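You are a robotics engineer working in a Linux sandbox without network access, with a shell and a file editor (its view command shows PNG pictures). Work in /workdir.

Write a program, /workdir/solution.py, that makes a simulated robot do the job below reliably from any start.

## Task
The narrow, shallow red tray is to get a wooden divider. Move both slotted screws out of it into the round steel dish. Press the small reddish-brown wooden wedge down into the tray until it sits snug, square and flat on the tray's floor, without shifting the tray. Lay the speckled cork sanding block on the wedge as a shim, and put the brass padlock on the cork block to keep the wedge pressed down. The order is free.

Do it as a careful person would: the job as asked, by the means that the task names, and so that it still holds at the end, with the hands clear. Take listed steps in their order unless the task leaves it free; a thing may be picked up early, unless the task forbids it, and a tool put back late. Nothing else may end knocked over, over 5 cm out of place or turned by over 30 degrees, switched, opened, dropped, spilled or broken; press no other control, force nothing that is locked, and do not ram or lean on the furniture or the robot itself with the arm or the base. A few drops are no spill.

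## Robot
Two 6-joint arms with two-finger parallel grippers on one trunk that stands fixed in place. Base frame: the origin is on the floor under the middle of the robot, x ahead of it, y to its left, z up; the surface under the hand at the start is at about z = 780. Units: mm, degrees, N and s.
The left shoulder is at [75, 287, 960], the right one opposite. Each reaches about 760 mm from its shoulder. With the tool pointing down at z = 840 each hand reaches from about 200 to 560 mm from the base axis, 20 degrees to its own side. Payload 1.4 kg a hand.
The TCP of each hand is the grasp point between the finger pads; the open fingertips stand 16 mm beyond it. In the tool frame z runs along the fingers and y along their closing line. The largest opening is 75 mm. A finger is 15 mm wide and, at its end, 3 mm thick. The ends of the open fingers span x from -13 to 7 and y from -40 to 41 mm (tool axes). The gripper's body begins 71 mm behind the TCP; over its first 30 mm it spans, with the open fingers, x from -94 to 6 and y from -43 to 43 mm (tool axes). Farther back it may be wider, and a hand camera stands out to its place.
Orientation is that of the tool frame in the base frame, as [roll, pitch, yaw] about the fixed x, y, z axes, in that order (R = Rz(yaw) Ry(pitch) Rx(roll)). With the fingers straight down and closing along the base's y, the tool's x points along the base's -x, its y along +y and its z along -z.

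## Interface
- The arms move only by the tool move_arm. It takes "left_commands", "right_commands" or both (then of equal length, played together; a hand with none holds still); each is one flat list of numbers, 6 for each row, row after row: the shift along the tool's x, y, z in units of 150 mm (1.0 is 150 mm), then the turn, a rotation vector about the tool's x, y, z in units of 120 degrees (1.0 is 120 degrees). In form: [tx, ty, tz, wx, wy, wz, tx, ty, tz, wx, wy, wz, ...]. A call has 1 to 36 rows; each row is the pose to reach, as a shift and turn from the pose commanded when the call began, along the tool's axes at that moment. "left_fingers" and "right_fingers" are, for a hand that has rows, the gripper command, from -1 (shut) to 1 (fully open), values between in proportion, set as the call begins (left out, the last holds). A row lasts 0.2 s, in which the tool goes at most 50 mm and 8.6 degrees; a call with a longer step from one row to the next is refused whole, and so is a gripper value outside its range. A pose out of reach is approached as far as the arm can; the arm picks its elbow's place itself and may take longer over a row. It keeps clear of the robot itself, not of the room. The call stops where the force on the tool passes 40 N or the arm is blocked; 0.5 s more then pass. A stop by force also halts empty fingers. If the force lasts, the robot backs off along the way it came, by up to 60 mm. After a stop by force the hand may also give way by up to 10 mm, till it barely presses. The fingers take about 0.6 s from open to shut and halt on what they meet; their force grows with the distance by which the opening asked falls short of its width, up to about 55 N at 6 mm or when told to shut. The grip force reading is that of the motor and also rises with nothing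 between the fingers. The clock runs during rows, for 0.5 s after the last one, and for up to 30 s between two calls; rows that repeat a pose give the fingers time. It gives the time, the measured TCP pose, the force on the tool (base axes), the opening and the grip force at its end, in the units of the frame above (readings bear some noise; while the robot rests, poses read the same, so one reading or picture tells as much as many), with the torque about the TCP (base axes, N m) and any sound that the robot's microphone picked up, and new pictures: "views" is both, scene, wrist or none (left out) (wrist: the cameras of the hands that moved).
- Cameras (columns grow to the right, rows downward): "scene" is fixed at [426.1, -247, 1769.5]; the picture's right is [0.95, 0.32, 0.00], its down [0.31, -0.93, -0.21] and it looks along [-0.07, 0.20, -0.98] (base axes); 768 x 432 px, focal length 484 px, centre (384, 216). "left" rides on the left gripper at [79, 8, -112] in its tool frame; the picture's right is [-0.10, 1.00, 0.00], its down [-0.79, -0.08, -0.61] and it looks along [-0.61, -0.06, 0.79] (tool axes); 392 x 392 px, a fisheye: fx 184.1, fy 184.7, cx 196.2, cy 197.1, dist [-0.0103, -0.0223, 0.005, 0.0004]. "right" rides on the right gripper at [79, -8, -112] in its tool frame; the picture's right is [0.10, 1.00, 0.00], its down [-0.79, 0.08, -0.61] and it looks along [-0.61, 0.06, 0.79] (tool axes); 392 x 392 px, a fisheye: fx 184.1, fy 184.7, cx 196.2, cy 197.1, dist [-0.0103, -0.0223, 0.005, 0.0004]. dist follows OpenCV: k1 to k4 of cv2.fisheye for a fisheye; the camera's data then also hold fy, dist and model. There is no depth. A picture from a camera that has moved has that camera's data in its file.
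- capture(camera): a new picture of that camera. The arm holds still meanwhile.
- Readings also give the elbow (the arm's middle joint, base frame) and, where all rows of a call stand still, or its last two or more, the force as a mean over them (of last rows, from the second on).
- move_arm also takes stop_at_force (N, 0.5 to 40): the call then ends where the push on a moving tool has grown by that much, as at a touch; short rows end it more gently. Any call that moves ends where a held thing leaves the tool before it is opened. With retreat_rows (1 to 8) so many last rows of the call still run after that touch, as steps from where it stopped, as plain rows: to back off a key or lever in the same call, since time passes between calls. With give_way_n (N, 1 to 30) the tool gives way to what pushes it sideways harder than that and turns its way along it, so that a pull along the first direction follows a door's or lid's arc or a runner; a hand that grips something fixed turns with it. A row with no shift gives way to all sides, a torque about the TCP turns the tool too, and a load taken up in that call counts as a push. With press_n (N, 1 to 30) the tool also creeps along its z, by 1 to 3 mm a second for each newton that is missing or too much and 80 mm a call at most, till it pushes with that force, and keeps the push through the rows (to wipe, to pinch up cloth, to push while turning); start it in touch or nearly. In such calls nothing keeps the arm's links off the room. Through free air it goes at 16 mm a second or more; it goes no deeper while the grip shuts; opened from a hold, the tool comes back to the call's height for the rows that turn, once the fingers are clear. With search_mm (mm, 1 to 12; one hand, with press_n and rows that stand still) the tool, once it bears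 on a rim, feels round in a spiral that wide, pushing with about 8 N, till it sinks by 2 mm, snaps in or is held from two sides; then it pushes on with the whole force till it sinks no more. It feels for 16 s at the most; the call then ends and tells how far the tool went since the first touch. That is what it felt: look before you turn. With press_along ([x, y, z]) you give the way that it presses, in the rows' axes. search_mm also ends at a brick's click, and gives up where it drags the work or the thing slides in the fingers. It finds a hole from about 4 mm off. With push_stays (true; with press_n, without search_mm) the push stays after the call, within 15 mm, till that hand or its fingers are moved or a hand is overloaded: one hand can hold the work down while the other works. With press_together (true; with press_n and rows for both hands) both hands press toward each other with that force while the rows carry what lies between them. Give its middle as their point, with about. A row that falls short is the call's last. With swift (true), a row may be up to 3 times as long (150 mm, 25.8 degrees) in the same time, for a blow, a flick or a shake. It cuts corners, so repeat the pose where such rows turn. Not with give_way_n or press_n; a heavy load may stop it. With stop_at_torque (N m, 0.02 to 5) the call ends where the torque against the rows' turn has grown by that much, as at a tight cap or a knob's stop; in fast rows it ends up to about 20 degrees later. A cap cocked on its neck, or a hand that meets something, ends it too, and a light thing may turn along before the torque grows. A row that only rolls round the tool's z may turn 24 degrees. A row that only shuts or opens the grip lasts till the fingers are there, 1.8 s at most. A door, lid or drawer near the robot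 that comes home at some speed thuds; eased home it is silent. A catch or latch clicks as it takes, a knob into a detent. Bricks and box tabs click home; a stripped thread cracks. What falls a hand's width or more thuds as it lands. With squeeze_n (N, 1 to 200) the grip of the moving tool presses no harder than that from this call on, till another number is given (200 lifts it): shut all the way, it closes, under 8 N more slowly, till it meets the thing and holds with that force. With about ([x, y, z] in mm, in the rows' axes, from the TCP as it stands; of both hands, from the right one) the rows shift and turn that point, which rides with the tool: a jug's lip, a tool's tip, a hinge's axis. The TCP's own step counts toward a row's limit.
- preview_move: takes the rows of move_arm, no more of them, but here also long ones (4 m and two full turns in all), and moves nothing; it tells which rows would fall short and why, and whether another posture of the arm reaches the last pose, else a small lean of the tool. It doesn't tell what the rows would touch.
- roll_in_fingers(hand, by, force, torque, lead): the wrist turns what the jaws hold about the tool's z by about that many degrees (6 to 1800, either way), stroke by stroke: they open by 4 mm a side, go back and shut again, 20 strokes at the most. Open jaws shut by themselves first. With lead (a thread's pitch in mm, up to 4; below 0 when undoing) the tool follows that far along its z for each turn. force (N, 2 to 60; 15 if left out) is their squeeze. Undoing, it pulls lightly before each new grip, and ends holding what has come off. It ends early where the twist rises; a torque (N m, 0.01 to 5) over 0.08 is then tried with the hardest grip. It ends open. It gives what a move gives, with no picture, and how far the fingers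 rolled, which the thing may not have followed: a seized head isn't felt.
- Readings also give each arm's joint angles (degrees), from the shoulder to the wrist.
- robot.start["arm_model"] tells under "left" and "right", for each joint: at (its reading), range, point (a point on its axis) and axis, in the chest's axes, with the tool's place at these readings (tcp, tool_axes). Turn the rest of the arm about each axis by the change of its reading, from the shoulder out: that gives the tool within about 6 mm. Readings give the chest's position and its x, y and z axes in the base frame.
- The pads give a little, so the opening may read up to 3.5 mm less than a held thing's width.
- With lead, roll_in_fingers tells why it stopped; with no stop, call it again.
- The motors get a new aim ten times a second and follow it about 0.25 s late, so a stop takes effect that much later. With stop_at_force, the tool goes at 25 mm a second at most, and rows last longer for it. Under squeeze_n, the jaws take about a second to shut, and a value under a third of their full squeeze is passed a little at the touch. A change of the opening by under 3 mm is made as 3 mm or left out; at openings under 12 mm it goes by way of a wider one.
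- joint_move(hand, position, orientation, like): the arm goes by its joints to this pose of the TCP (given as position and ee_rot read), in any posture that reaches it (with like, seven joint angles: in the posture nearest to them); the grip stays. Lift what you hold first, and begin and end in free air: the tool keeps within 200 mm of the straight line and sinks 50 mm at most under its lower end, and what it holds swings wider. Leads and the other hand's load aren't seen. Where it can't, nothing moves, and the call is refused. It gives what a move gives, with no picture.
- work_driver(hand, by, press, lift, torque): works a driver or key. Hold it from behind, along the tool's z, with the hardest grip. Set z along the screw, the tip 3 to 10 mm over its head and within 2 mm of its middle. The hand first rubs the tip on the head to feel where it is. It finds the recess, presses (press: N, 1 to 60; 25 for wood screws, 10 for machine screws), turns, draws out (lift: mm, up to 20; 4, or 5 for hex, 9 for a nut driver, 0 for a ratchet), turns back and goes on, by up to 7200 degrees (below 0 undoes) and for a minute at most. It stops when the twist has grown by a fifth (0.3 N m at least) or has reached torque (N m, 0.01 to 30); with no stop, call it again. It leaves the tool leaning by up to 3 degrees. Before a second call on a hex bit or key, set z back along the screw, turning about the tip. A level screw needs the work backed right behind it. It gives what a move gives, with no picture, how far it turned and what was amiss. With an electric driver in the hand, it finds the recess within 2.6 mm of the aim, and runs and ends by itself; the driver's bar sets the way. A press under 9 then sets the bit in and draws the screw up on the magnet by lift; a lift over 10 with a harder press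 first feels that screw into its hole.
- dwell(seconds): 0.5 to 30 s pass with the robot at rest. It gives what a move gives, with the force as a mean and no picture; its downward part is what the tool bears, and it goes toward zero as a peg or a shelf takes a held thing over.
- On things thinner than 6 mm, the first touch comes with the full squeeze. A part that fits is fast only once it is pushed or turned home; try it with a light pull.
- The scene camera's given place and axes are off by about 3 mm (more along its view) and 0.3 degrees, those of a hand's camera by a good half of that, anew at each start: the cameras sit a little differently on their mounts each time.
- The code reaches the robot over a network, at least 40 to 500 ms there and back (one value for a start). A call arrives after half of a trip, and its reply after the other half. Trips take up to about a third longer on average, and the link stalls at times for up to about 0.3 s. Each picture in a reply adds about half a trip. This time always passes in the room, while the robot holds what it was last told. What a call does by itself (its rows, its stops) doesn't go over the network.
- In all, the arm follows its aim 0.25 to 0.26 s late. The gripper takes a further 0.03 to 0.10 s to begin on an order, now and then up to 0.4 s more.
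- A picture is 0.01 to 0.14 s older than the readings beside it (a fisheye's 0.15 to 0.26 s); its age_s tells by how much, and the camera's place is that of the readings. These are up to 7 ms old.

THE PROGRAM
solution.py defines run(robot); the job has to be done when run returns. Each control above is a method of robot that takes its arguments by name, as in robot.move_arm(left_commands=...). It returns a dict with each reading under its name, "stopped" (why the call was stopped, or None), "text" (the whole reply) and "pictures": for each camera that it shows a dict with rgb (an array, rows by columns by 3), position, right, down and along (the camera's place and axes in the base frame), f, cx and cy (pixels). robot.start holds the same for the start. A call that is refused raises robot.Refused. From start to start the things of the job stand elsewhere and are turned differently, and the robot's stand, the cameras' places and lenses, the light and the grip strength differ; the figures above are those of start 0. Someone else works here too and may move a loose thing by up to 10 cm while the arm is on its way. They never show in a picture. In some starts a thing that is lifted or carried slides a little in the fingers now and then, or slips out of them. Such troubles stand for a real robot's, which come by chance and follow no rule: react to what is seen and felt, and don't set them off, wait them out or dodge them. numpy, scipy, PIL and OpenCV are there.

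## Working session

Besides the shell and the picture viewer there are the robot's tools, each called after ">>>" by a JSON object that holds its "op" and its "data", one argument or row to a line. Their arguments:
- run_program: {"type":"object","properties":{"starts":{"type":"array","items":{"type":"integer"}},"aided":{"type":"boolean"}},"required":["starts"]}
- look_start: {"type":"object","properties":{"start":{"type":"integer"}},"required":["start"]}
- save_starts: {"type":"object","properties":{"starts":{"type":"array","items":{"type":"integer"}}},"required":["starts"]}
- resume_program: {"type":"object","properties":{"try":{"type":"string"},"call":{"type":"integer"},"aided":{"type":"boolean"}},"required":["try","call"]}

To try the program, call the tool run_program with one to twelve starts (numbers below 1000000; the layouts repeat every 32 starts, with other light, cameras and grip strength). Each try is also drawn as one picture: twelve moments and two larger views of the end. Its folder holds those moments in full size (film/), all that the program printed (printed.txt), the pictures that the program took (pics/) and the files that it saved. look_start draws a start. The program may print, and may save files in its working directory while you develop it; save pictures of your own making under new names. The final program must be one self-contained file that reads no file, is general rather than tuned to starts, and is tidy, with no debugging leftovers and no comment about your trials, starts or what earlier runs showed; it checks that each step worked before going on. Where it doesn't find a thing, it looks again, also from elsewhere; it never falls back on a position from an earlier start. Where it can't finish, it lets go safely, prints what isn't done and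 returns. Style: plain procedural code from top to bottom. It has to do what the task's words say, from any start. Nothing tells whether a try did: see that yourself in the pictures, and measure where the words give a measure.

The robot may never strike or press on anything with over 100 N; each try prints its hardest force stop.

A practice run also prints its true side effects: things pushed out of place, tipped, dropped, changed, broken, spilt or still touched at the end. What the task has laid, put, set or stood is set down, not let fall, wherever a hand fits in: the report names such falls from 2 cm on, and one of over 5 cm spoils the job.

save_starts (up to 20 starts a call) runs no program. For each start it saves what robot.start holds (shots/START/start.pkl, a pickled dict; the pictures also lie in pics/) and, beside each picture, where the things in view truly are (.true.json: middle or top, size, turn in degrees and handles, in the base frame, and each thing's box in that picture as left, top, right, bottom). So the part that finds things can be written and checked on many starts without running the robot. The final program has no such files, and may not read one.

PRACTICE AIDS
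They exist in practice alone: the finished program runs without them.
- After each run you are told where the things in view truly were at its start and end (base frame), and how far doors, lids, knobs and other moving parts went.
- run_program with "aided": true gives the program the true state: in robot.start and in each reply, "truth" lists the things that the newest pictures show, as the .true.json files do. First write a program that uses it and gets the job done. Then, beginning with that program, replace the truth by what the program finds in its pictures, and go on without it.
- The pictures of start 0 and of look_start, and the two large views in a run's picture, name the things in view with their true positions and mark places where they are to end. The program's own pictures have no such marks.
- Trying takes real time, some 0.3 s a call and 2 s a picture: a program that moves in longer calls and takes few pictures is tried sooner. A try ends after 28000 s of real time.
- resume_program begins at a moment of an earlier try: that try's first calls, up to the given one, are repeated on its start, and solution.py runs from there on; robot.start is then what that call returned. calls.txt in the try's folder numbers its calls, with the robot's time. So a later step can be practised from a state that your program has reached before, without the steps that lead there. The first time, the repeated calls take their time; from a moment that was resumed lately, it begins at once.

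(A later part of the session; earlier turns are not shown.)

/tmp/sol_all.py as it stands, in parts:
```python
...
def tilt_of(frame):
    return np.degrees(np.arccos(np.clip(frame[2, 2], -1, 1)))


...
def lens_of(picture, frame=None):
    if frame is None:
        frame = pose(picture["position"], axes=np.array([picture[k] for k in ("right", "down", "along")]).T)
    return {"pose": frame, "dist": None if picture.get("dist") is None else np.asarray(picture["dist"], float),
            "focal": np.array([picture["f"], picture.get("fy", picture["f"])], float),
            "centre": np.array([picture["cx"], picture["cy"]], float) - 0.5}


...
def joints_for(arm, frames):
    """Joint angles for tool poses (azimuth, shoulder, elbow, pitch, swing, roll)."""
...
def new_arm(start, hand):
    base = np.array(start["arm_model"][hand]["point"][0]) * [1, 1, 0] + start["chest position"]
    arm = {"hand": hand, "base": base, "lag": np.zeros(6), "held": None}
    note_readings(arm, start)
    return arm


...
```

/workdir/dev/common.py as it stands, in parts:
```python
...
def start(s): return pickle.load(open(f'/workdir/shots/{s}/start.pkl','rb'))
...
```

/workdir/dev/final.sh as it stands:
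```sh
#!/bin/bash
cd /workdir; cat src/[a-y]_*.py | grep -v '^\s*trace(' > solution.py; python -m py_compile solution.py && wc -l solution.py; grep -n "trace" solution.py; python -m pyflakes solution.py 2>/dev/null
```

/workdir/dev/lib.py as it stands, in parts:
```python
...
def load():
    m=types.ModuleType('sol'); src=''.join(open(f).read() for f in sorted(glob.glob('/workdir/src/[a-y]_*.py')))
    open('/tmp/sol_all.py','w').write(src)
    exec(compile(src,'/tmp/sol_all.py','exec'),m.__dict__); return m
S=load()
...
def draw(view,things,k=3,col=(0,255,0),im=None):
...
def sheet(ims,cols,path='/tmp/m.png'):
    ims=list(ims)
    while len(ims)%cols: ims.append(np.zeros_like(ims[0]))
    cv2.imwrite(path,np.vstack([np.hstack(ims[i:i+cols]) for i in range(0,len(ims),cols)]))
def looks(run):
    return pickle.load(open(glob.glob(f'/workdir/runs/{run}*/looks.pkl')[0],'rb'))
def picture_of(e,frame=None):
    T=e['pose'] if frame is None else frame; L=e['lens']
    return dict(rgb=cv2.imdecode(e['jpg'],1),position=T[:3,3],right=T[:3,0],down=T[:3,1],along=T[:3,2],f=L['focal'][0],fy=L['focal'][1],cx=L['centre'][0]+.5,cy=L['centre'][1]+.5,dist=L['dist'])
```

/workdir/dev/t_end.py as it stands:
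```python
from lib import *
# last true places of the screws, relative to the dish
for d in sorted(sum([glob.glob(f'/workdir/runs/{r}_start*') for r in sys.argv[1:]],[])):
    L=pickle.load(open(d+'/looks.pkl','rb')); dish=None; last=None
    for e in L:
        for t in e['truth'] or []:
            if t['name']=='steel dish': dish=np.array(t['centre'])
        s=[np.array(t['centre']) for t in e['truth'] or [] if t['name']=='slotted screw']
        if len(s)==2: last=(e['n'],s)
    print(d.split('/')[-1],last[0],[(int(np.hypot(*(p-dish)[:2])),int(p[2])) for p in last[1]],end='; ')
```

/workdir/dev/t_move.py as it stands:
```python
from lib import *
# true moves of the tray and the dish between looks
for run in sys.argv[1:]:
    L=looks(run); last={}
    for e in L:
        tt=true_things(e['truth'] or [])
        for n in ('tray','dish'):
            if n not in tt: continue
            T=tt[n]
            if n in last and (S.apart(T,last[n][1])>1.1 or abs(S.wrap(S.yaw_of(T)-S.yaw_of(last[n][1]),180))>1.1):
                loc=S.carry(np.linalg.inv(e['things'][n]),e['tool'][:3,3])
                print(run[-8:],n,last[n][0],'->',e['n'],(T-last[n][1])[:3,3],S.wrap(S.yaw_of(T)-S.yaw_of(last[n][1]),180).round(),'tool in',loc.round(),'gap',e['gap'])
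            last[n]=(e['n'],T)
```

>>> {"op": "run_program", "data": {
  "starts": [52,53,54,56,57,58,59,60,62,63],
  "aided": true
}}

```text
start 52: the program ran to its end; ended at 244 s after 81 calls; force stops 0; side effects: none; picture: runs/030_start52/film.png
truly, at the start (base frame, mm): steel dish middle [493.0, 273.0, 790.0], turned -2.0 degrees; wood offcut middle [397.0, -104.0, 789.0], turned -88.0 degrees; screw tray top [447.0, 19.0, 784.0], turned -102.0 degrees; sanding block middle [449.0, -234.0, 795.0], turned -52.0 degrees; padlock middle [339.0, 0.0, 787.0], turned -74.0 degrees; red screw tray middle [447.0, 19.0, 786.0], turned -102.0 degrees; stay nut middle [482.0, 255.0, 788.0], turned 48.0 degrees; stay nut middle [483.0, 291.0, 788.0], turned 23.0 degrees; stay nut middle [514.0, 272.0, 788.0], turned -2.0 degrees; middle bench drawer middle [440.0, 110.0, 650.0], slid to 0.0 (shut 0.0, open 328.0); hardwood block middle [640.0, -335.0, 805.0], turned -177.0 degrees; right bench drawer middle [440.0, -384.0, 650.0], slid to 0.0 (shut 0.0, open 328.0); near latch rod of the blue locker door middle [662.0, 312.0, 793.0], slid to 0.0 (shut 0.0, open 16.0)
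truly, at the end (base frame, mm): steel dish middle [493.0, 273.0, 790.0], turned -2.0 degrees; wood offcut middle [446.0, 15.0, 793.0], turned -12.0 degrees; screw tray top [447.0, 19.0, 784.0], turned -101.0 degrees; sanding block middle [447.0, 17.0, 817.0], turned 79.0 degrees; padlock middle [453.0, 16.0, 839.0], turned -102.0 degrees; stay nut middle [483.0, 291.0, 788.0], turned 23.0 degrees; stay nut middle [482.0, 255.0, 788.0], turned 48.0 degrees; stay nut middle [514.0, 272.0, 788.0], turned -2.0 degrees; right bench drawer middle [440.0, -384.0, 650.0], slid to 0.0 (shut 0.0, open 328.0); left bench drawer middle [441.0, 603.0, 650.0], slid to 0.0 (shut 0.0, open 328.0); punch middle [660.0, -435.0, 791.0], turned -3.0 degrees; hardwood block middle [640.0, -335.0, 805.0], turned -177.0 degrees
truly, parts that move: middle bench drawer slides from 0 (shut) to 328 (open) mm: 0 at the start, 0 to 0 on the way, 0 at the end; right bench drawer slides from 0 (shut) to 328 (open) mm: 0 at the start, 0 to 0 on the way, 0 at the end; near latch rod of the blue locker door slides from 0 (shut) to 16 (open) mm: 0 at the start, 0 to 0 on the way, 0 at the end; left bench drawer slides from 0 (shut) to 328 (open) mm: 0 at the start, 0 to 0 on the way, 0 at the end; latch spindle of the blue locker door turns from 0 (shut) to 60 (open) degrees: 0 at the start, 0 to 0 on the way, 0 at the end
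The job is done.
calls 81 t 244.3

start 53: the program ran to its end; ended at 415 s after 125 calls; force stops 0; side effects: none; picture: runs/030_start53/film.png
truly, at the start (base frame, mm): slotted screw middle [595.0, -34.0, 791.0], turned 157.0 degrees; steel dish middle [541.0, 126.0, 790.0], turned 173.0 degrees; slotted screw middle [554.0, -16.0, 791.0], turned 157.0 degrees; wood offcut middle [418.0, -83.0, 789.0], turned -178.0 degrees; screw tray top [577.0, -26.0, 784.0], turned 157.0 degrees; sanding block middle [435.0, -175.0, 795.0], turned -159.0 degrees; padlock middle [424.0, 0.0, 787.0], turned 36.0 degrees; stay nut middle [520.0, 128.0, 788.0], turned 173.0 degrees; stay nut middle [549.0, 106.0, 788.0], turned -162.0 degrees; stay nut middle [554.0, 143.0, 788.0], turned -137.0 degrees; red screw tray middle [577.0, -26.0, 786.0], turned 157.0 degrees; middle bench drawer middle [490.0, 110.0, 650.0], slid to 0.0 (shut 0.0, open 328.0)
truly, at the end (base frame, mm): slotted screw middle [546.0, 130.0, 787.0], turned -133.0 degrees; steel dish middle [541.0, 126.0, 790.0], turned 173.0 degrees; slotted screw middle [533.0, 124.0, 791.0], turned 173.0 degrees; wood offcut middle [577.0, -25.0, 793.0], turned 68.0 degrees; screw tray top [577.0, -26.0, 784.0], turned 157.0 degrees; sanding block middle [576.0, -27.0, 817.0], turned -159.0 degrees; padlock middle [573.0, -22.0, 839.0], turned 70.0 degrees; right bench drawer middle [490.0, -384.0, 650.0], slid to 0.0 (shut 0.0, open 328.0); left bench drawer middle [491.0, 603.0, 650.0], slid to 0.0 (shut 0.0, open 328.0)
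truly, parts that move: middle bench drawer slides from 0 (shut) to 328 (open) mm: 0 at the start, 0 to 0 on the way, 0 at the end; left bench drawer slides from 0 (shut) to 328 (open) mm: 0 at the start, 0 to 0 on the way, 0 at the end; right bench drawer slides from 0 (shut) to 328 (open) mm: 0 at the start, 0 to 0 on the way, 0 at the end; near latch rod of the blue locker door slides from 0 (shut) to 16 (open) mm: 0 at the start, 0 to 0 on the way, 0 at the end; latch spindle of the blue locker door turns from 0 (shut) to 60 (open) degrees: 0 at the start, 0 to 0 on the way, 0 at the end
The job is done.
calls 125 t 415.3

start 54: the program ran to its end; ended at 236 s after 76 calls; force stops 0; side effects: none; picture: runs/030_start54/film.png
truly, at the start (base frame, mm): steel dish middle [518.0, 76.0, 790.0], turned -17.0 degrees; wood offcut middle [400.0, -68.0, 789.0], turned -82.0 degrees; screw tray top [549.0, -118.0, 784.0], turned -116.0 degrees; sanding block middle [442.0, -339.0, 795.0], turned -34.0 degrees; padlock middle [407.0, 120.0, 787.0], turned 7.0 degrees; stay nut middle [503.0, 61.0, 788.0], turned 33.0 degrees; stay nut middle [513.0, 96.0, 788.0], turned 8.0 degrees; stay nut middle [538.0, 70.0, 788.0], turned -17.0 degrees; red screw tray middle [549.0, -118.0, 786.0], turned -116.0 degrees; middle bench drawer middle [490.0, 10.0, 650.0], slid to 0.0 (shut 0.0, open 328.0)
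truly, at the end (base frame, mm): steel dish middle [518.0, 76.0, 790.0], turned -17.0 degrees; slotted screw middle [515.0, 66.0, 791.0], turned -81.0 degrees; wood offcut middle [547.0, -122.0, 793.0], turned -24.0 degrees; screw tray top [550.0, -118.0, 784.0], turned -116.0 degrees; sanding block middle [550.0, -120.0, 817.0], turned 19.0 degrees; padlock middle [551.0, -114.0, 839.0], turned -26.0 degrees; right bench drawer middle [490.0, -484.0, 650.0], slid to 0.0 (shut 0.0, open 328.0); left bench drawer middle [491.0, 503.0, 650.0], slid to 0.0 (shut 0.0, open 328.0)
truly, parts that move: middle bench drawer slides from 0 (shut) to 328 (open) mm: 0 at the start, 0 to 0 on the way, 0 at the end; left bench drawer slides from 0 (shut) to 328 (open) mm: 0 at the start, 0 to 0 on the way, 0 at the end; right bench drawer slides from 0 (shut) to 328 (open) mm: 0 at the start, 0 to 0 on the way, 0 at the end; near latch rod of the blue locker door slides from 0 (shut) to 16 (open) mm: 0 at the start, 0 to 0 on the way, 0 at the end
The job is done.
calls 76 t 235.2

start 56: the program ran to its end; ended at 331 s after 108 calls; force stops 0; side effects: none; picture: runs/030_start56/film.png
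truly, at the start (base frame, mm): steel dish middle [506.0, 220.0, 790.0], turned -115.0 degrees; wood offcut middle [389.0, -169.0, 789.0], turned -120.0 degrees; screw tray top [568.0, -21.0, 784.0], turned -24.0 degrees; sanding block middle [534.0, -156.0, 795.0], turned 82.0 degrees; padlock middle [382.0, -26.0, 787.0], turned 35.0 degrees; stay nut middle [497.0, 201.0, 788.0], turned -115.0 degrees; stay nut middle [494.0, 237.0, 788.0], turned -65.0 degrees; stay nut middle [527.0, 222.0, 788.0], turned -90.0 degrees; red screw tray middle [568.0, -21.0, 786.0], turned -24.0 degrees; middle bench drawer middle [490.0, 110.0, 650.0], slid to 0.0 (shut 0.0, open 328.0)
truly, at the end (base frame, mm): steel dish middle [506.0, 220.0, 790.0], turned -115.0 degrees; wood offcut middle [571.0, -22.0, 793.0], turned -114.0 degrees; screw tray top [569.0, -21.0, 784.0], turned -24.0 degrees; sanding block middle [576.0, -22.0, 817.0], turned 22.0 degrees; padlock middle [566.0, -22.0, 839.0], turned 71.0 degrees; stay nut middle [494.0, 237.0, 788.0], turned -65.0 degrees; stay nut middle [497.0, 201.0, 788.0], turned -115.0 degrees; stay nut middle [527.0, 222.0, 788.0], turned -90.0 degrees; right bench drawer middle [490.0, -384.0, 650.0], slid to 0.0 (shut 0.0, open 328.0); left bench drawer middle [491.0, 603.0, 650.0], slid to 0.0 (shut 0.0, open 328.0)
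truly, parts that move: middle bench drawer slides from 0 (shut) to 328 (open) mm: 0 at the start, 0 to 0 on the way, 0 at the end; left bench drawer slides from 0 (shut) to 328 (open) mm: 0 at the start, 0 to 0 on the way, 0 at the end; right bench drawer slides from 0 (shut) to 328 (open) mm: 0 at the start, 0 to 0 on the way, 0 at the end; near latch rod of the blue locker door slides from 0 (shut) to 16 (open) mm: 0 at the start, 0 to 0 on the way, 0 at the end; latch spindle of the blue locker door turns from 0 (shut) to 60 (open) degrees: 0 at the start, 0 to 0 on the way, 0 at the end
The job is done.
calls 108 t 330.4

start 57: the program ran to its end; ended at 270 s after 88 calls; force stops 0; side effects: none; picture: runs/030_start57/film.png
truly, at the start (base frame, mm): steel dish middle [487.0, 221.0, 790.0], turned 124.0 degrees; wood offcut middle [503.0, -125.0, 789.0], turned 3.0 degrees; screw tray top [566.0, 33.0, 784.0], turned -92.0 degrees; sanding block middle [484.0, -310.0, 795.0], turned -127.0 degrees; padlock middle [468.0, -13.0, 787.0], turned -82.0 degrees; stay nut middle [478.0, 202.0, 788.0], turned 149.0 degrees; stay nut middle [475.0, 238.0, 788.0], turned 124.0 degrees; stay nut middle [508.0, 222.0, 788.0], turned 174.0 degrees; red screw tray middle [566.0, 33.0, 786.0], turned -92.0 degrees; middle bench drawer middle [490.0, 60.0, 650.0], slid to 0.0 (shut 0.0, open 328.0)
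truly, at the end (base frame, mm): steel dish middle [487.0, 221.0, 790.0], turned 124.0 degrees; wood offcut middle [565.0, 31.0, 793.0], turned -1.0 degrees; screw tray top [566.0, 33.0, 784.0], turned -93.0 degrees; sanding block middle [568.0, 30.0, 817.0], turned -139.0 degrees; padlock middle [576.0, 30.0, 839.0], turned -93.0 degrees; stay nut middle [475.0, 238.0, 788.0], turned 124.0 degrees; stay nut middle [478.0, 202.0, 788.0], turned 149.0 degrees; stay nut middle [508.0, 222.0, 788.0], turned 174.0 degrees; right bench drawer middle [490.0, -434.0, 650.0], slid to 0.0 (shut 0.0, open 328.0); left bench drawer middle [491.0, 553.0, 650.0], slid to 0.0 (shut 0.0, open 328.0)
truly, parts that move: middle bench drawer slides from 0 (shut) to 328 (open) mm: 0 at the start, 0 to 0 on the way, 0 at the end; left bench drawer slides from 0 (shut) to 328 (open) mm: 0 at the start, 0 to 0 on the way, 0 at the end; right bench drawer slides from 0 (shut) to 328 (open) mm: 0 at the start, 0 to 0 on the way, 0 at the end; near latch rod of the blue locker door slides from 0 (shut) to 16 (open) mm: 0 at the start, 0 to 0 on the way, 0 at the end; latch spindle of the blue locker door turns from 0 (shut) to 60 (open) degrees: 0 at the start, 0 to 0 on the way, 0 at the end
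The job is done.
calls 88 t 269.9

start 58: the program ran to its end; ended at 328 s after 114 calls; force stops 0; side effects: none; picture: runs/030_start58/film.png
truly, at the start (base frame, mm): steel dish middle [530.0, 113.0, 790.0], turned -9.0 degrees; wood offcut middle [365.0, -59.0, 789.0], turned -152.0 degrees; screw tray top [578.0, -100.0, 784.0], turned 127.0 degrees; sanding block middle [542.0, -292.0, 795.0], turned -95.0 degrees; padlock middle [449.0, 236.0, 787.0], turned -163.0 degrees; stay nut middle [517.0, 96.0, 788.0], turned 41.0 degrees; stay nut middle [522.0, 132.0, 788.0], turned 16.0 degrees; red screw tray middle [578.0, -100.0, 786.0], turned 127.0 degrees; stay nut middle [551.0, 110.0, 788.0], turned -9.0 degrees; middle bench drawer middle [490.0, 110.0, 650.0], slid to 0.0 (shut 0.0, open 328.0); right bench drawer middle [490.0, -384.0, 650.0], slid to 0.0 (shut 0.0, open 328.0); hardwood block middle [690.0, -335.0, 805.0], turned -177.0 degrees
truly, at the end (base frame, mm): steel dish middle [530.0, 113.0, 790.0], turned -9.0 degrees; wood offcut middle [578.0, -101.0, 793.0], turned -144.0 degrees; screw tray top [578.0, -100.0, 784.0], turned 127.0 degrees; sanding block middle [578.0, -101.0, 817.0], turned -142.0 degrees; padlock middle [580.0, -100.0, 839.0], turned -52.0 degrees; right bench drawer middle [490.0, -384.0, 650.0], slid to 0.0 (shut 0.0, open 328.0); left bench drawer middle [491.0, 603.0, 650.0], slid to 0.0 (shut 0.0, open 328.0)
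truly, parts that move: middle bench drawer slides from 0 (shut) to 328 (open) mm: 0 at the start, 0 to 0 on the way, 0 at the end; right bench drawer slides from 0 (shut) to 328 (open) mm: 0 at the start, 0 to 0 on the way, 0 at the end; left bench drawer slides from 0 (shut) to 328 (open) mm: 0 at the start, 0 to 0 on the way, 0 at the end; near latch rod of the blue locker door slides from 0 (shut) to 16 (open) mm: 0 at the start, 0 to 0 on the way, 0 at the end
The job is done.
calls 114 t 328.0

start 59: the program ran to its end; ended at 224 s after 75 calls; force stops 0; side effects: none; picture: runs/030_start59/film.png
truly, at the start (base frame, mm): steel dish middle [513.0, 33.0, 790.0], turned 65.0 degrees; wood offcut middle [377.0, -252.0, 789.0], turned -96.0 degrees; screw tray top [507.0, -141.0, 784.0], turned -170.0 degrees; sanding block middle [466.0, -360.0, 795.0], turned -81.0 degrees; padlock middle [383.0, 104.0, 787.0], turned 112.0 degrees; stay nut middle [492.0, 31.0, 788.0], turned 90.0 degrees; red screw tray middle [507.0, -141.0, 786.0], turned -170.0 degrees; stay nut middle [525.0, 16.0, 788.0], turned 115.0 degrees; stay nut middle [522.0, 52.0, 788.0], turned 65.0 degrees; middle bench drawer middle [440.0, 10.0, 650.0], slid to 0.0 (shut 0.0, open 328.0); hardwood block middle [640.0, -435.0, 805.0], turned -177.0 degrees; right bench drawer middle [440.0, -484.0, 650.0], slid to 0.0 (shut 0.0, open 328.0)
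truly, at the end (base frame, mm): steel dish middle [513.0, 33.0, 790.0], turned 65.0 degrees; wood offcut middle [505.0, -142.0, 793.0], turned -83.0 degrees; screw tray top [506.0, -142.0, 784.0], turned -170.0 degrees; sanding block middle [507.0, -143.0, 817.0], turned 10.0 degrees; padlock middle [498.0, -142.0, 839.0], turned 101.0 degrees; right bench drawer middle [440.0, -484.0, 650.0], slid to 0.0 (shut 0.0, open 328.0); left bench drawer middle [441.0, 503.0, 650.0], slid to 0.0 (shut 0.0, open 328.0); hardwood block middle [640.0, -435.0, 805.0], turned -177.0 degrees; punch middle [660.0, -535.0, 791.0], turned -3.0 degrees; red screw tray middle [506.0, -142.0, 786.0], turned -170.0 degrees
truly, parts that move: middle bench drawer slides from 0 (shut) to 328 (open) mm: 0 at the start, 0 to 0 on the way, 0 at the end; right bench drawer slides from 0 (shut) to 328 (open) mm: 0 at the start, 0 to 0 on the way, 0 at the end; left bench drawer slides from 0 (shut) to 328 (open) mm: 0 at the start, 0 to 0 on the way, 0 at the end; near latch rod of the blue locker door slides from 0 (shut) to 16 (open) mm: 0 at the start, 0 to 0 on the way, 0 at the end
The job is done.
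calls 75 t 223.9

start 60: the program ran to its end; ended at 290 s after 87 calls; force stops 0; side effects: none; picture: runs/030_start60/film.png
truly, at the start (base frame, mm): slotted screw middle [475.0, -14.0, 791.0], turned -6.0 degrees; steel dish middle [470.0, 141.0, 790.0], turned -129.0 degrees; slotted screw middle [520.0, -19.0, 791.0], turned -6.0 degrees; wood offcut middle [385.0, -245.0, 789.0], turned 176.0 degrees; screw tray top [495.0, -16.0, 784.0], turned -6.0 degrees; sanding block middle [425.0, -162.0, 795.0], turned -169.0 degrees; padlock middle [355.0, 48.0, 787.0], turned -170.0 degrees; stay nut middle [457.0, 124.0, 788.0], turned -129.0 degrees; stay nut middle [462.0, 160.0, 788.0], turned -79.0 degrees; stay nut middle [491.0, 138.0, 788.0], turned -104.0 degrees; red screw tray middle [495.0, -16.0, 786.0], turned -6.0 degrees; middle bench drawer middle [440.0, 60.0, 650.0], slid to 0.0 (shut 0.0, open 328.0)
truly, at the end (base frame, mm): slotted screw middle [475.0, 151.0, 788.0], turned -13.0 degrees; steel dish middle [470.0, 141.0, 790.0], turned -129.0 degrees; slotted screw middle [466.0, 135.0, 788.0], turned -18.0 degrees; wood offcut middle [492.0, -16.0, 793.0], turned 86.0 degrees; screw tray top [495.0, -16.0, 784.0], turned -6.0 degrees; sanding block middle [492.0, -15.0, 817.0], turned 175.0 degrees; padlock middle [484.0, -21.0, 839.0], turned 129.0 degrees; right bench drawer middle [440.0, -434.0, 650.0], slid to 0.0 (shut 0.0, open 328.0); left bench drawer middle [441.0, 553.0, 650.0], slid to 0.0 (shut 0.0, open 328.0); stay nut middle [462.0, 160.0, 788.0], turned -79.0 degrees; punch middle [660.0, -485.0, 791.0], turned -3.0 degrees; hardwood block middle [640.0, -385.0, 805.0], turned -177.0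 degrees; stay nut middle [457.0, 124.0, 788.0], turned -129.0 degrees; stay nut middle [491.0, 138.0, 788.0], turned -104.0 degrees
truly, parts that move: middle bench drawer slides from 0 (shut) to 328 (open) mm: 0 at the start, 0 to 0 on the way, 0 at the end; left bench drawer slides from 0 (shut) to 328 (open) mm: 0 at the start, 0 to 0 on the way, 0 at the end; right bench drawer slides from 0 (shut) to 328 (open) mm: 0 at the start, 0 to 0 on the way, 0 at the end; near latch rod of the blue locker door slides from 0 (shut) to 16 (open) mm: 0 at the start, 0 to 0 on the way, 0 at the end; latch spindle of the blue locker door turns from 0 (shut) to 60 (open) degrees: 0 at the start, 0 to 0 on the way, 0 at the end
The job is done.
calls 87 t 290.1

start 62: the program ran to its end; ended at 233 s after 82 calls; force stops 0; side effects: none; picture: runs/030_start62/film.png
truly, at the start (base frame, mm): slotted screw middle [504.0, -86.0, 791.0], turned 9.0 degrees; steel dish middle [533.0, 77.0, 790.0], turned 96.0 degrees; slotted screw middle [549.0, -79.0, 791.0], turned 9.0 degrees; wood offcut middle [384.0, -62.0, 789.0], turned -149.0 degrees; screw tray top [524.0, -83.0, 784.0], turned 9.0 degrees; sanding block middle [453.0, -244.0, 795.0], turned -23.0 degrees; padlock middle [331.0, 34.0, 787.0], turned 163.0 degrees; stay nut middle [516.0, 64.0, 788.0], turned 121.0 degrees; stay nut middle [531.0, 98.0, 788.0], turned 96.0 degrees; stay nut middle [552.0, 69.0, 788.0], turned 146.0 degrees; red screw tray middle [524.0, -83.0, 786.0], turned 9.0 degrees; middle bench drawer middle [440.0, 60.0, 650.0], slid to 0.0 (shut 0.0, open 328.0); near latch rod of the blue locker door middle [662.0, 262.0, 793.0], slid to 0.0 (shut 0.0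, open 16.0)
truly, at the end (base frame, mm): slotted screw middle [541.0, 86.0, 788.0], turned 17.0 degrees; steel dish middle [533.0, 77.0, 790.0], turned 96.0 degrees; slotted screw middle [526.0, 77.0, 791.0], turned 24.0 degrees; wood offcut middle [519.0, -82.0, 793.0], turned 100.0 degrees; screw tray top [524.0, -82.0, 784.0], turned 9.0 degrees; sanding block middle [519.0, -83.0, 817.0], turned 8.0 degrees; padlock middle [510.0, -84.0, 839.0], turned 100.0 degrees; right bench drawer middle [440.0, -434.0, 650.0], slid to 0.0 (shut 0.0, open 328.0); left bench drawer middle [441.0, 553.0, 650.0], slid to 0.0 (shut 0.0, open 328.0); punch middle [660.0, -485.0, 791.0], turned -3.0 degrees; hardwood block middle [640.0, -385.0, 805.0], turned -177.0 degrees
truly, parts that move: middle bench drawer slides from 0 (shut) to 328 (open) mm: 0 at the start, 0 to 0 on the way, 0 at the end; near latch rod of the blue locker door slides from 0 (shut) to 16 (open) mm: 0 at the start, 0 to 0 on the way, 0 at the end; left bench drawer slides from 0 (shut) to 328 (open) mm: 0 at the start, 0 to 0 on the way, 0 at the end; right bench drawer slides from 0 (shut) to 328 (open) mm: 0 at the start, 0 to 0 on the way, 0 at the end; latch spindle of the blue locker door turns from 0 (shut) to 60 (open) degrees: 0 at the start, 0 to 0 on the way, 0 at the end
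The job is done.
calls 82 t 232.6

start 63: the program ran to its end; ended at 287 s after 91 calls; force stops 0; side effects: none; picture: runs/030_start63/film.png
truly, at the start (base frame, mm): slotted screw middle [574.0, -71.0, 791.0], turned 125.0 degrees; steel dish middle [521.0, 119.0, 790.0], turned 18.0 degrees; slotted screw middle [547.0, -34.0, 791.0], turned 125.0 degrees; wood offcut middle [410.0, -90.0, 789.0], turned -179.0 degrees; screw tray top [562.0, -54.0, 784.0], turned 125.0 degrees; sanding block middle [578.0, -201.0, 795.0], turned -169.0 degrees; padlock middle [434.0, -9.0, 787.0], turned -86.0 degrees; stay nut middle [505.0, 133.0, 788.0], turned 43.0 degrees; stay nut middle [517.0, 98.0, 788.0], turned 68.0 degrees; red screw tray middle [562.0, -54.0, 786.0], turned 125.0 degrees; stay nut middle [541.0, 125.0, 788.0], turned 18.0 degrees; middle bench drawer middle [490.0, 10.0, 650.0], slid to 0.0 (shut 0.0, open 328.0)
truly, at the end (base frame, mm): slotted screw middle [524.0, 113.0, 791.0], turned 141.0 degrees; steel dish middle [521.0, 119.0, 790.0], turned 18.0 degrees; slotted screw middle [517.0, 123.0, 787.0], turned 128.0 degrees; wood offcut middle [564.0, -56.0, 793.0], turned -145.0 degrees; screw tray top [562.0, -54.0, 784.0], turned 126.0 degrees; sanding block middle [569.0, -53.0, 817.0], turned -144.0 degrees; padlock middle [570.0, -53.0, 839.0], turned -54.0 degrees; right bench drawer middle [490.0, -484.0, 650.0], slid to 0.0 (shut 0.0, open 328.0); left bench drawer middle [491.0, 503.0, 650.0], slid to 0.0 (shut 0.0, open 328.0); stay nut middle [505.0, 133.0, 788.0], turned 43.0 degrees
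truly, parts that move: middle bench drawer slides from 0 (shut) to 328 (open) mm: 0 at the start, 0 to 0 on the way, 0 at the end; left bench drawer slides from 0 (shut) to 328 (open) mm: 0 at the start, 0 to 0 on the way, 0 at the end; right bench drawer slides from 0 (shut) to 328 (open) mm: 0 at the start, 0 to 0 on the way, 0 at the end; near latch rod of the blue locker door slides from 0 (shut) to 16 (open) mm: 0 at the start, 0 to 0 on the way, 0 at the end; latch spindle of the blue locker door turns from 0 (shut) to 60 (open) degrees: 0 at the start, 0 to 0 on the way, 0 at the end
The job is done.
calls 91 t 286.6
```

```bash
cd /workdir/dev; ./sm 030; python t_end.py 030; echo; python t_move.py ../runs/030_*; cd ..; dev/final.sh; cp solution.py /tmp/final_030.py
```

```text
52: scr scr wed cor pad 
53: scr scr [wed lost@34] [wed moved@38] (via) [wed lost@48] [wed lost@52] (via) wed wed cor pad 
54: scr scr wed cor pad 
56: scr scr wed cor pad 
57: scr scr wed cor pad 
58: scr scr wed cor (via) pad STOP@88 [pad dropped@91] pad (via) [pad moved@112] 
59: scr scr wed cor pad 
60: scr [scr lost@22] scr wed cor pad 
62: scr scr wed cor pad 
63: scr scr wed cor STOP@71 [pad dropped@74] pad 
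030_start52 79 [(9, 791), (4, 787)]; 030_start53 125 [(6, 787), (8, 791)]; 030_start54 64 [(6, 787), (10, 791)]; 030_start56 85 [(8, 790), (9, 787)]; 030_start57 82 [(4, 787), (5, 788)]; 030_start58 113 [(6, 791), (7, 788)]; 030_start59 74 [(11, 791), (7, 790)]; 030_start60 87 [(11, 788), (7, 788)]; 030_start62 82 [(12, 788), (7, 791)]; 030_start63 91 [(6, 791), (5, 787)]; 
_start56 tray 78 -> 79 [1. 1. 0.] 0.0 tool in [-1.  2. 38.] gap 61.4
_start59 tray 43 -> 47 [-1. -1.  0.] 0.0 tool in [-4. -1. 52.] gap 0.0
1753 solution.py
```

```bash
cd /workdir/dev; W=175 ./lg 030_start53 'PLAN|spot|OUT|look' 28 58 | uniq | cut -c1-175; echo; W=175 ./lg 030_start58 'PLAN|spot|OUT|CHECK|STOP' 86 114 | uniq
```

```text
29 look 24 l [531.9 136.9 840.3] gap 19.5 F [0.4 -0.1 -2.5] tra[-0.7 0.9 0. 0.6] dis[-5.1 2.7 0. -0.1] cor[-1. -0.3 -0. 0.6] wed[-3. 0.3 0. 0.1] pad[-2.7 0.6 0. -0.5]
30 look 25 l [531. 137. 864.2] gap 75.0 F [-0.6 0.4 -2.8] tra[-0.8 1. -0. 0.6] dis[-5. 2.6 0. -0.3] wed[-3. 0.2 0. 0.2] pad[-2.7 0.5 0. -0.5]
30 OUTCOME {name: screw, outcome: placed}
31 look 26 l [536.8 1.5 871.7] gap 75.0 F [-2.9 2. 0.3] tra[-0.8 1.2 -0. 0.6] dis[-4.8 2.5 0. 0.1] cor[-1. 0.1 -0. 0.6] wed[-2.6 0.6 -0. 0.1] pad[-2.6 0.6 -0. -0.5]
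31 PLAN wedge 5.3 [415.3 -82.5 789.] yaw -177.9 left lean 39 cant 0 45.5 None
32 look 27 l [417.7 -75.4 866.6] gap 75.0 F [6.6 -4. 0.1] tra[-0.6 1.3 0. 0.6] wed[-2.7 0.7 0. 0.1] pad[-2.6 1. -0. -0.5]
33 look 28 l [415.7 -78. 824.6] gap 63.0 F [-0.3 1.2 1.7] tra[-0.6 1.3 -0. 0.5] pad[-2.6 1.1 0. -0.3]
33 spot wedge 0.64 [475.5 -173.3 794.3] yaw 83.2 tilt 7.5
33 look 28 l [415.8 -78.2 824.5] gap 63.0 F [-0.3 1.2 1.7] tra[-0.7 1.3 -0. 0.4] pad[-2.5 1.1 0. -0.1]
34 look 29 l [414.7 -77.3 868.1] gap 63.0 F [0.6 0.1 -2.4] cor[-1.1 0.4 -0. 0.5] pad[-2.6 0.9 0. 0.]
34 OUTCOME {name: wedge, outcome: lost}
35 look 30 l [396.7 -60.1 915.1] gap 75.0 F [1.9 -1. -1.6] tra[-0.4 1.4 0. 0.4] dis[-5.6 1. 0. 0.2] pad[-2.4 1.1 0. 0.]
35 spot wedge 0.90 [415.6 -82. 789.] yaw -177.6
35 look 30 l [396.5 -59.9 915.2] gap 75.0 F [1.9 -1. -1.6] tra[-0.3 1.3 -0. 0.4] dis[-5.9 1. 0. 0.] wed[-2.5 0.9 -0. 0.5] pad[-2.5 1.1 0. 0.]
35 PLAN wedge 7.3 [415.5 -82.1 789.] yaw -177.5 left lean 39 cant 0 45.5 None
36 look 31 l [417.1 -76.7 867.1] gap 75.0 F [-0.7 0.1 1.2] tra[-0.3 1.3 0. 0.4] wed[-2.5 0.8 -0. 0.1] pad[-2.4 1.2 -0. -0.1]
37 look 32 l [414.4 -76.5 822.3] gap 63.0 F [-2.5 2. 1.7] tra[-0.2 1.3 0. 0.4] pad[-2.5 1.2 -0. -0.]
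37 spot wedge 0.58 [374.6 -199.1 789.] yaw -105.7
37 look 32 l [414.3 -76.6 822.3] gap 63.0 F [-2.5 2. 1.7] tra[-0.3 1.2 0. 0.3] wed[-42.6 -114.6 -0. 75.1] pad[-2.5 1.2 -0. 0.1]
38 look 33 l [414.8 -77.1 868.5] gap 63.0 F [-1.4 0.5 -2.4] cor[-1.2 0.3 0. 0.4] pad[-2.6 1.1 0. 0.1]
38 OUTCOME {name: wedge, outcome: moved}
38 PLAN none wedge [376.2 -196.7 789.] yaw -102.7
39 look 34 l [413.9 -76.6 898.6] gap 63.0 F [-0.2 0.3 -3.] pad[-2.6 0.9 0. 0.2]
41 look 35 l [257.7 437.9 990.7] gap 63.0 F [-1.8 -2.1 -1.7] 
42 look 36 r [375.2 -196.6 916.3] gap 75.0 F [-4.4 -2. -0.7] cor[-1.4 0.3 -0. 0.3] pad[-2.6 0.9 0. 0.1]
42 spot wedge 0.95 [416. -82.5 789.] yaw -178.8
42 look 36 r [375.5 -196.4 917.3] gap 75.0 F [-4.4 -2. -0.7] cor[-1.5 0.2 -0. 0.3] wed[-1.8 0.8 -0. -0.2] pad[-2.6 0.9 0. 0.1]
43 look 37 r [393.7 -94.5 913.3] gap 75.0 F [-5. -3.4 -1.4] tra[-0.2 1.2 0. 0.3] cor[-1.5 0.2 0. 0.3] wed[-2.2 0.7 -0. 0.] pad[-2.7 0.9 -0. 0.1]
43 PLAN wedge 7.4 [415.8 -82.3 789.] yaw -178.0 left lean 39 cant 0 45.5 None
44 look 38 r [259.8 -439.6 989.3] gap 75.0 F [-1.9 1.9 -1.8] 
46 look 39 l [418.7 -77.1 867.1] gap 75.0 F [-5.3 4. -0.4] tra[-0.2 1.1 0. 0.4] cor[-1.5 0.2 -0. 0.3] wed[-2.3 0.5 0. 0.1] pad[-2.7 1.1 -0. 0.1]
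47 look 40 l [415.5 -76.5 822.] gap 63.0 F [-1.3 1.1 1.1] tra[-0.1 1.1 -0. 0.3] pad[-2.7 1. 0. 0.1]
47 spot wedge 0.55 False
48 look 41 l [414.8 -76. 868.7] gap 63.0 F [0.3 -0.6 -2.3] cor[-1.4 0.2 0. 0.3] wed[-2.4 0.5 0. 0.1] pad[-2.6 1.1 -0. 0.1]
48 OUTCOME {name: wedge, outcome: lost}
49 look 42 l [413.7 -74.9 915.1] gap 75.0 F [5.6 -5. 1.1] tra[-0. 1.2 0. 0.4] pad[-2.6 1.1 0. 0.1]
49 spot wedge 0.87 [415.4 -82.1 789.] yaw -177.7
49 look 42 l [413.5 -74.8 915.1] gap 75.0 F [5.6 -5. 1.1] tra[0. 1.2 0. 0.4] wed[-2.7 1. -0. 0.2] pad[-2.6 1. 0. 0.2]
49 PLAN wedge 9.4 [415.3 -82. 789.] yaw -177.8 left lean 39 cant 0 45.5 None
50 look 43 l [417.3 -78.1 866.4] gap 75.0 F [-0.4 -0.3 1.] tra[-0.1 1.2 0. 0.3] wed[-2.9 1. -0. 0.1] pad[-2.5 1. -0. 0.2]
51 look 44 l [416.3 -77.3 826.6] gap 63.0 F [1.2 -1.2 1.8] tra[0. 1.2 0. 0.3] pad[-2.7 1.1 -0. 0.3]
51 spot wedge 0.55 False
52 look 45 l [416.8 -77.9 869.] gap 63.0 F [-1.9 1.4 -2.6] tra[0. 1.2 0. 0.3] wed[-2.8 0.9 0. 0.] pad[-2.7 1.1 -0. 0.2]
52 OUTCOME {name: wedge, outcome: lost}
53 look 46 l [417.5 -77.6 915.5] gap 75.0 F [6.1 -5.1 0.8] tra[0. 1.2 0. 0.4] pad[-2.6 1.1 0. 0.3]
53 spot wedge 0.90 [415.3 -82.1 789.] yaw -177.4
53 look 46 l [417.4 -77.5 915.5] gap 75.0 F [6.1 -5.1 0.8] tra[0. 1.2 0. 0.4] wed[-2.7 0.9 -0. 0.5] pad[-2.6 1.1 0. 0.3]
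53 PLAN wedge 10.4 [415.3 -82.1 789.] yaw -177.5 right lean 18 cant -0 45.5 [390. 80. 789.] yaw 120.0
55 look 47 l [259.2 438.9 989.3] gap 75.0 F [-1.9 -2.1 -2.1] 
56 look 48 r [414.6 -90.6 867.5] gap 75.0 F [-4.8 -2.6 -0.4] tra[-0. 1.8 0. 0.4] dis[-5.1 1. -0. 0.5] cor[-1.5 -0.1 -0. 0.2] wed[-2.8 1.1 -0. 0.6] pad[-2.6 1.3 0. 0.4]
57 look 49 r [412.7 -88.3 825.3] gap 63.9 F [0.4 -0.8 2.3] tra[0. 2. 0. 0.4] dis[-3.8 -2.3 -0. 0.4] cor[-1.6 -0.1 0. 0.2] wed[-2.7 1. -0. 0.5] pad[-2.6 1.3 0. 0.4]
58 look 50 r [413.1 -89.1 806.8] gap 63.9 F [0.7 0.2 1.7] tra[0. 2.1 0. 0.4] cor[-1.6 -0.1 0. 0.1] wed[-2.7 1. -0. 0.4] pad[-2.5 1.3 0. 0.4]

88 STOPPED stopped in row 8 (right hand): the held thing left the tool; the commanded pose is now the measured one
91 OUTCOME {name: padlock, outcome: dropped}
92 spot padlock 0.87 [411.2 62.7 787.5] yaw -75.8
92 CHECK {name: wedge, miss: ([-1.1, -2. , -0.8, 0.8, -0.2, -1.])}
92 CHECK {name: cork, miss: ([-1.9, 4.1, -0.2, -0.3, 0.3, 0.6])}
92 CHECK {name: padlock, miss: ([-162.3, 169.3, -52. , 0. , -0. , 5.8])}
92 PLAN padlock 2.4 [411.2 62.8 787.5] yaw -76.7 right lean 24 cant 0 40 None
109 OUTCOME {name: padlock, outcome: placed}
109 CHECK {name: wedge, miss: ([-0.8, -2. , -0.8, 0.8, -0.2, -1.])}
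109 CHECK {name: cork, miss: ([0.7, 1.6, -0.2, -0.1, 0.3, -0.1])}
109 CHECK {name: padlock, miss: ([-2.9, -0.3, 0.3, 1.3, -1.9, 0.1])}
110 spot tray 0.55 False
110 spot wedge 0.55 False
110 spot cork 0.79 [557. -113.3 799.8] yaw 39.0 tilt 6.1
110 spot padlock 0.75 [548. -121.2 821.5] yaw -52.5
110 CHECK {name: wedge, miss: ([-0.8, -2. , -0.8, 0.8, -0.2, -1.])}
110 CHECK {name: cork, miss: ([-26.2, -8.5, -19.5, 0.1, 1. , 0.7])}
110 PLAN padlock 8.4 [548.6 -121.2 821.] yaw -53.1 tilt 0.2 right lean 18 cant -0 40 [390. -120. 787.5] yaw -60.0
111 spot cork 0.84 [582.1 -103.6 816.2] yaw 38.1
111 spot padlock 0.79 [574.5 -108.4 839.2] yaw -50.4
112 OUTCOME {name: padlock, outcome: moved}
112 CHECK {name: wedge, miss: ([-0.6, -1.9, -0.8, 0.8, -0.2, -0.9])}
112 CHECK {name: cork, miss: ([-0.1, 1.8, 0. , -0.1, -0.1, 0.1])}
112 CHECK {name: padlock, miss: ([-1.5, 1.6, -1.4, 0.4, -0.1, 1.5])}
113 CHECK {name: wedge, miss: ([-0.6, -1.9, -0.8, 0.8, -0.2, -1.])}
113 CHECK {name: cork, miss: ([-0.2, 1.8, 0.1, 0.1, 0.2, 0.2])}
113 CHECK {name: padlock, miss: ([-0.9, -0. , -1.3, 0.3, -0. , 0.6])}
114 CHECK {name: wedge, miss: ([-0.6, -1.9, -0.8, 0.8, -0.2, -1.])}
114 CHECK {name: cork, miss: ([-0.2, 1.8, 0.1, 0.1, 0.2, 0.2])}
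114 CHECK {name: padlock, miss: ([-0.9, -0. , -1.3, 0.3, -0. , 0.6])}
```

```bash
cd /workdir/dev; W=175 ./lg 030_start53 'fit' 32 33; W=190 ./lg 030_start58 'fit|look' 109 111 | uniq; python - <<'E'
from lib import *
L={e['pic']:e for e in reversed(looks('030_start53'))}; M=looks('030_start58')
ims=[]
def im_of(e):
    p=picture_of(e); v=S.lens_of(p); v['rgb']=p['rgb']; k=1.2
    im=draw(v,e['seen'],k); im=draw(v,{a:b for a,b in e['things'].items() if a not in e['seen']},k,(255,0,255),im); im=im[int(20*k):int(290*k),int(20*k):int(372*k)].copy()
    cv2.putText(im,str(e['n']),(2,14),0,.5,(0,255,255),1); return im
ims=[im_of(L[n]) for n in (27,28,40)]+[im_of([e for e in M if e['n']==n][0]) for n in (109,110,114)]
sheet(ims,3)
E
```

```text
32 fit chi 1 [1.3 0.4 -0.8 0.1 0. -0.1] tra1.00/11 wed0.88/41 pad0.77/24
32 fit chi 1 [1.3 0.4 -0.8 0.1 0. -0.1] tra1.00/11 wed0.88/41 pad0.77/24
33 fit chi 1 [0.1 -0.5 -0.1 0. -0. -0.1] tra1.00/10 pad0.83/24
33 fit chi 1 [0.1 -0.5 -0.1 0. -0. -0.1] tra1.00/10 pad0.83/24
33 fit chi 0 [0. -0.2 -0.2 -0. -0. -0.] tra1.00/10 pad0.83/24
33 fit chi 0 [0. -0.2 -0.2 -0. -0. -0.] tra1.00/10 pad0.83/24
109 fit chi 26 [-2.3 -0.8 -1.2 -0.4 0.6 0.2] tra0.76/29 dis1.00/24 cor0.67/31 pad0.66/24
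109 fit chi 23 [-1.9 -0.3 -1.3 -0.4 0.6 0.2] tra0.76/29 dis1.00/24 cor0.68/29 pad1.00/24
109 fit chi 24 [-1.8 -0.4 -1.2 -0.4 0.6 0.3] tra0.73/30 dis1.00/24 cor0.88/29 pad0.96/24
109 fit chi 16 [-1.1 -0.5 -0.8 -0.4 0.2 0.5] tra1.00/30 dis1.00/24 cor0.88/29 pad0.96/24
109 look 90 r [571.2 -111.5 901.4] gap 74.5 F [-11.5 -4.3 -2.9] tra[6.3 -1.4 0. 1.3] dis[1. -7.2 0. -0.1] cor[6.2 -1.7 -0.2 0.3] pad[5.8 -0.7 0.3 0.4]
110 fit chi 0 [0.1 -0.2 0. -0.1 -0. -0.] cor0.33/28
110 look 91 r [562.2 -113.2 927.6] gap 74.5 F [8.8 2.8 2.8] 
110 fit chi 0 [-0. -0. 0. 0. -0. -0.] cor0.86/24
110 look 91 r [562.2 -113.2 927.7] gap 74.5 F [8.8 2.8 2.8] cor[-20.9 -12. -18. 1.1]
110 fit chi 1 [-0. -0. 0.3 -0. 0. -0.] cor0.77/31 pad0.96/24
110 look 91 r [562.1 -113.3 928.] gap 74.5 F [8.8 2.8 2.8] cor[-20.7 -11.9 -19.5 1.1] pad[-20.7 -12.9 -18.5 -1.1]
111 fit chi 15 [2.4 1.4 1.3 0.1 -0.7 -0.1] tra0.95/32 dis0.86/22 cor0.39/32
111 fit chi 13 [2.6 1.2 1.2 0.1 -0.7 -0.1] tra0.95/30 dis0.86/22
111 look 92 r [550. -121.2 894.6] gap 74.5 F [-4.8 -1. -1.1] tra[5.3 -1.8 -0. 1.] dis[0.8 -7.4 -0. 0.]
111 fit chi 1 [0.3 0.2 0. -0. -0. 0.] tra1.00/30 dis0.86/22 cor0.87/32
111 look 92 r [550.2 -121. 894.6] gap 74.5 F [-4.8 -1. -1.1] tra[5.2 -1.8 -0. 1.1] dis[0.8 -7.5 0. 0.] cor[4.7 -2. -0.3 0.2]
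111 fit chi 0 [0.1 0.1 0. -0. 0. 0.] tra1.00/30 dis0.90/22 cor0.90/29 pad0.78/24
111 look 92 r [550.3 -120.9 894.7] gap 74.5 F [-4.8 -1. -1.1] tra[5.2 -1.8 -0. 1.] dis[0.8 -7.5 0. 0.] cor[4.7 -2. -0.1 0.2] pad[5.8 0.6 -1. 1.9]
```

View /tmp/m.png

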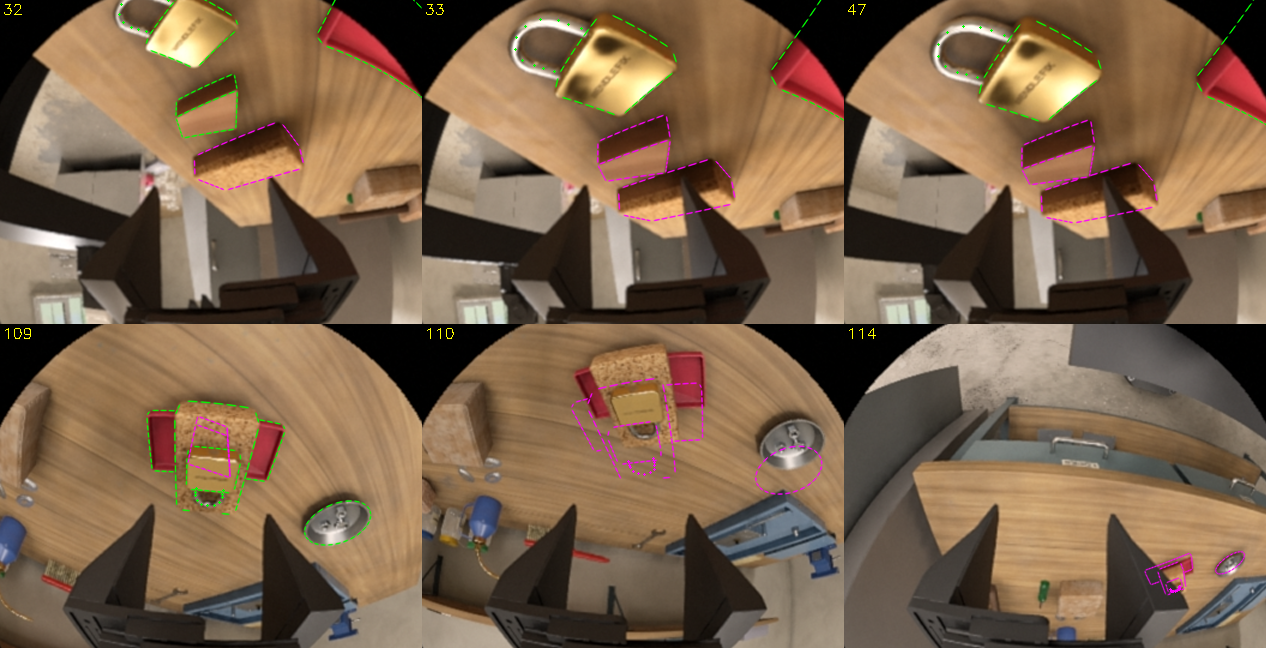

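```bash
cd /workdir/runs/030_start58; ls | head; ls pics | tail -12; grep -E "^ *(108|109|110|111)\b" calls.txt | cut -c1-420; for f in $(ls pics/*.json | tail -8); do python -c "
import json,sys; d=json.load(open('$f')); print('$f', {k:d[k] for k in d if k in ('age_s','position','along')} if isinstance(d,dict) else '')"; done; cd ../../dev; python - <<'E'
from lib import *
st=start(26)
arm=S.new_arm(st,'right')
for e in looks('030_start58'):
    if 108<=e['n']<=112: print(e['n'],e['tool'][:3,3],180-S.tilt_of(e['tool']),S.joints_for(arm,e['tool'])[0].round(1))
E
```

```text
calls.txt
film
film.png
log.txt
looks.pkl
pics
printed.txt
solution.py
141_right.json
141_right.png
142_right.json
142_right.png
143_right.json
143_right.png
145_right.json
145_right.png
146_right.json
146_right.png
147_right.json
147_right.png
108 297.9 s move_arm
109 301.0 s move_arm
110 305.1 s move_arm
111 314.8 s move_arm
pics/137_right.json {'position': [481.1, -175.4, 934.6], 'along': [0.6698, 0.5642, -0.4828], 'age_s': 0.214}
pics/140_right.json {'position': [480.5, -176.1, 955.4], 'along': [0.6723, 0.5649, -0.4785], 'age_s': 0.209}
pics/141_right.json {'position': [481.4, -176.0, 982.0], 'along': [0.6724, 0.5645, -0.4788], 'age_s': 0.225}
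pics/142_right.json {'position': [442.3, -150.7, 988.5], 'along': [0.879, 0.3694, -0.3015], 'age_s': 0.225}
pics/143_right.json {'position': [457.1, -185.2, 974.6], 'along': [0.6829, 0.5452, -0.4864], 'age_s': 0.232}
pics/145_right.json {'position': [457.1, -184.1, 982.9], 'along': [0.6851, 0.547, -0.4811], 'age_s': 0.207}
pics/146_right.json {'position': [438.1, -151.3, 983.8], 'along': [0.8744, 0.3669, -0.3174], 'age_s': 0.229}
pics/147_right.json {'position': [150.2, -454.5, 1084.8], 'along': [0.7598, 0.0174, -0.6499], 'age_s': 0.211}
108 [ 570.43 -111.37  875.46] 19.511660740950845 [ 19.9  64.7  15.3  81.3  -5.7 -17.2]
109 [ 571.17 -111.46  901.39] 19.174660182121812 [ 20.   69.5   0.   92.1  -5.5 -17.7]
110 [ 562.18 -113.21  927.63] 30.06231334697617 [20.4 43.4 45.2 61.3  0.1 -0.1]
110 [ 562.16 -113.25  927.67] 30.06668243699258 [20.4 43.4 45.3 61.3  0.1 -0.1]
110 [ 562.13 -113.27  927.99] 30.05450055246783 [20.4 43.4 45.2 61.4  0.1 -0.1]
111 [ 550.   -121.17  894.64] 19.293779043437553 [ 19.8  54.   31.2  76.1  -5.1 -16.2]
111 [ 550.25 -120.99  894.64] 19.280472667080403 [ 19.8  54.1  31.   76.3  -5.1 -16.2]
111 [ 550.34 -120.9   894.69] 19.251977838768823 [ 19.8  54.2  30.8  76.4  -5.1 -16.2]
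112 [ 551.24 -120.56  903.8 ] 19.525112868909588 [ 19.8  54.5  28.2  78.4  -5.1 -16.3]
```

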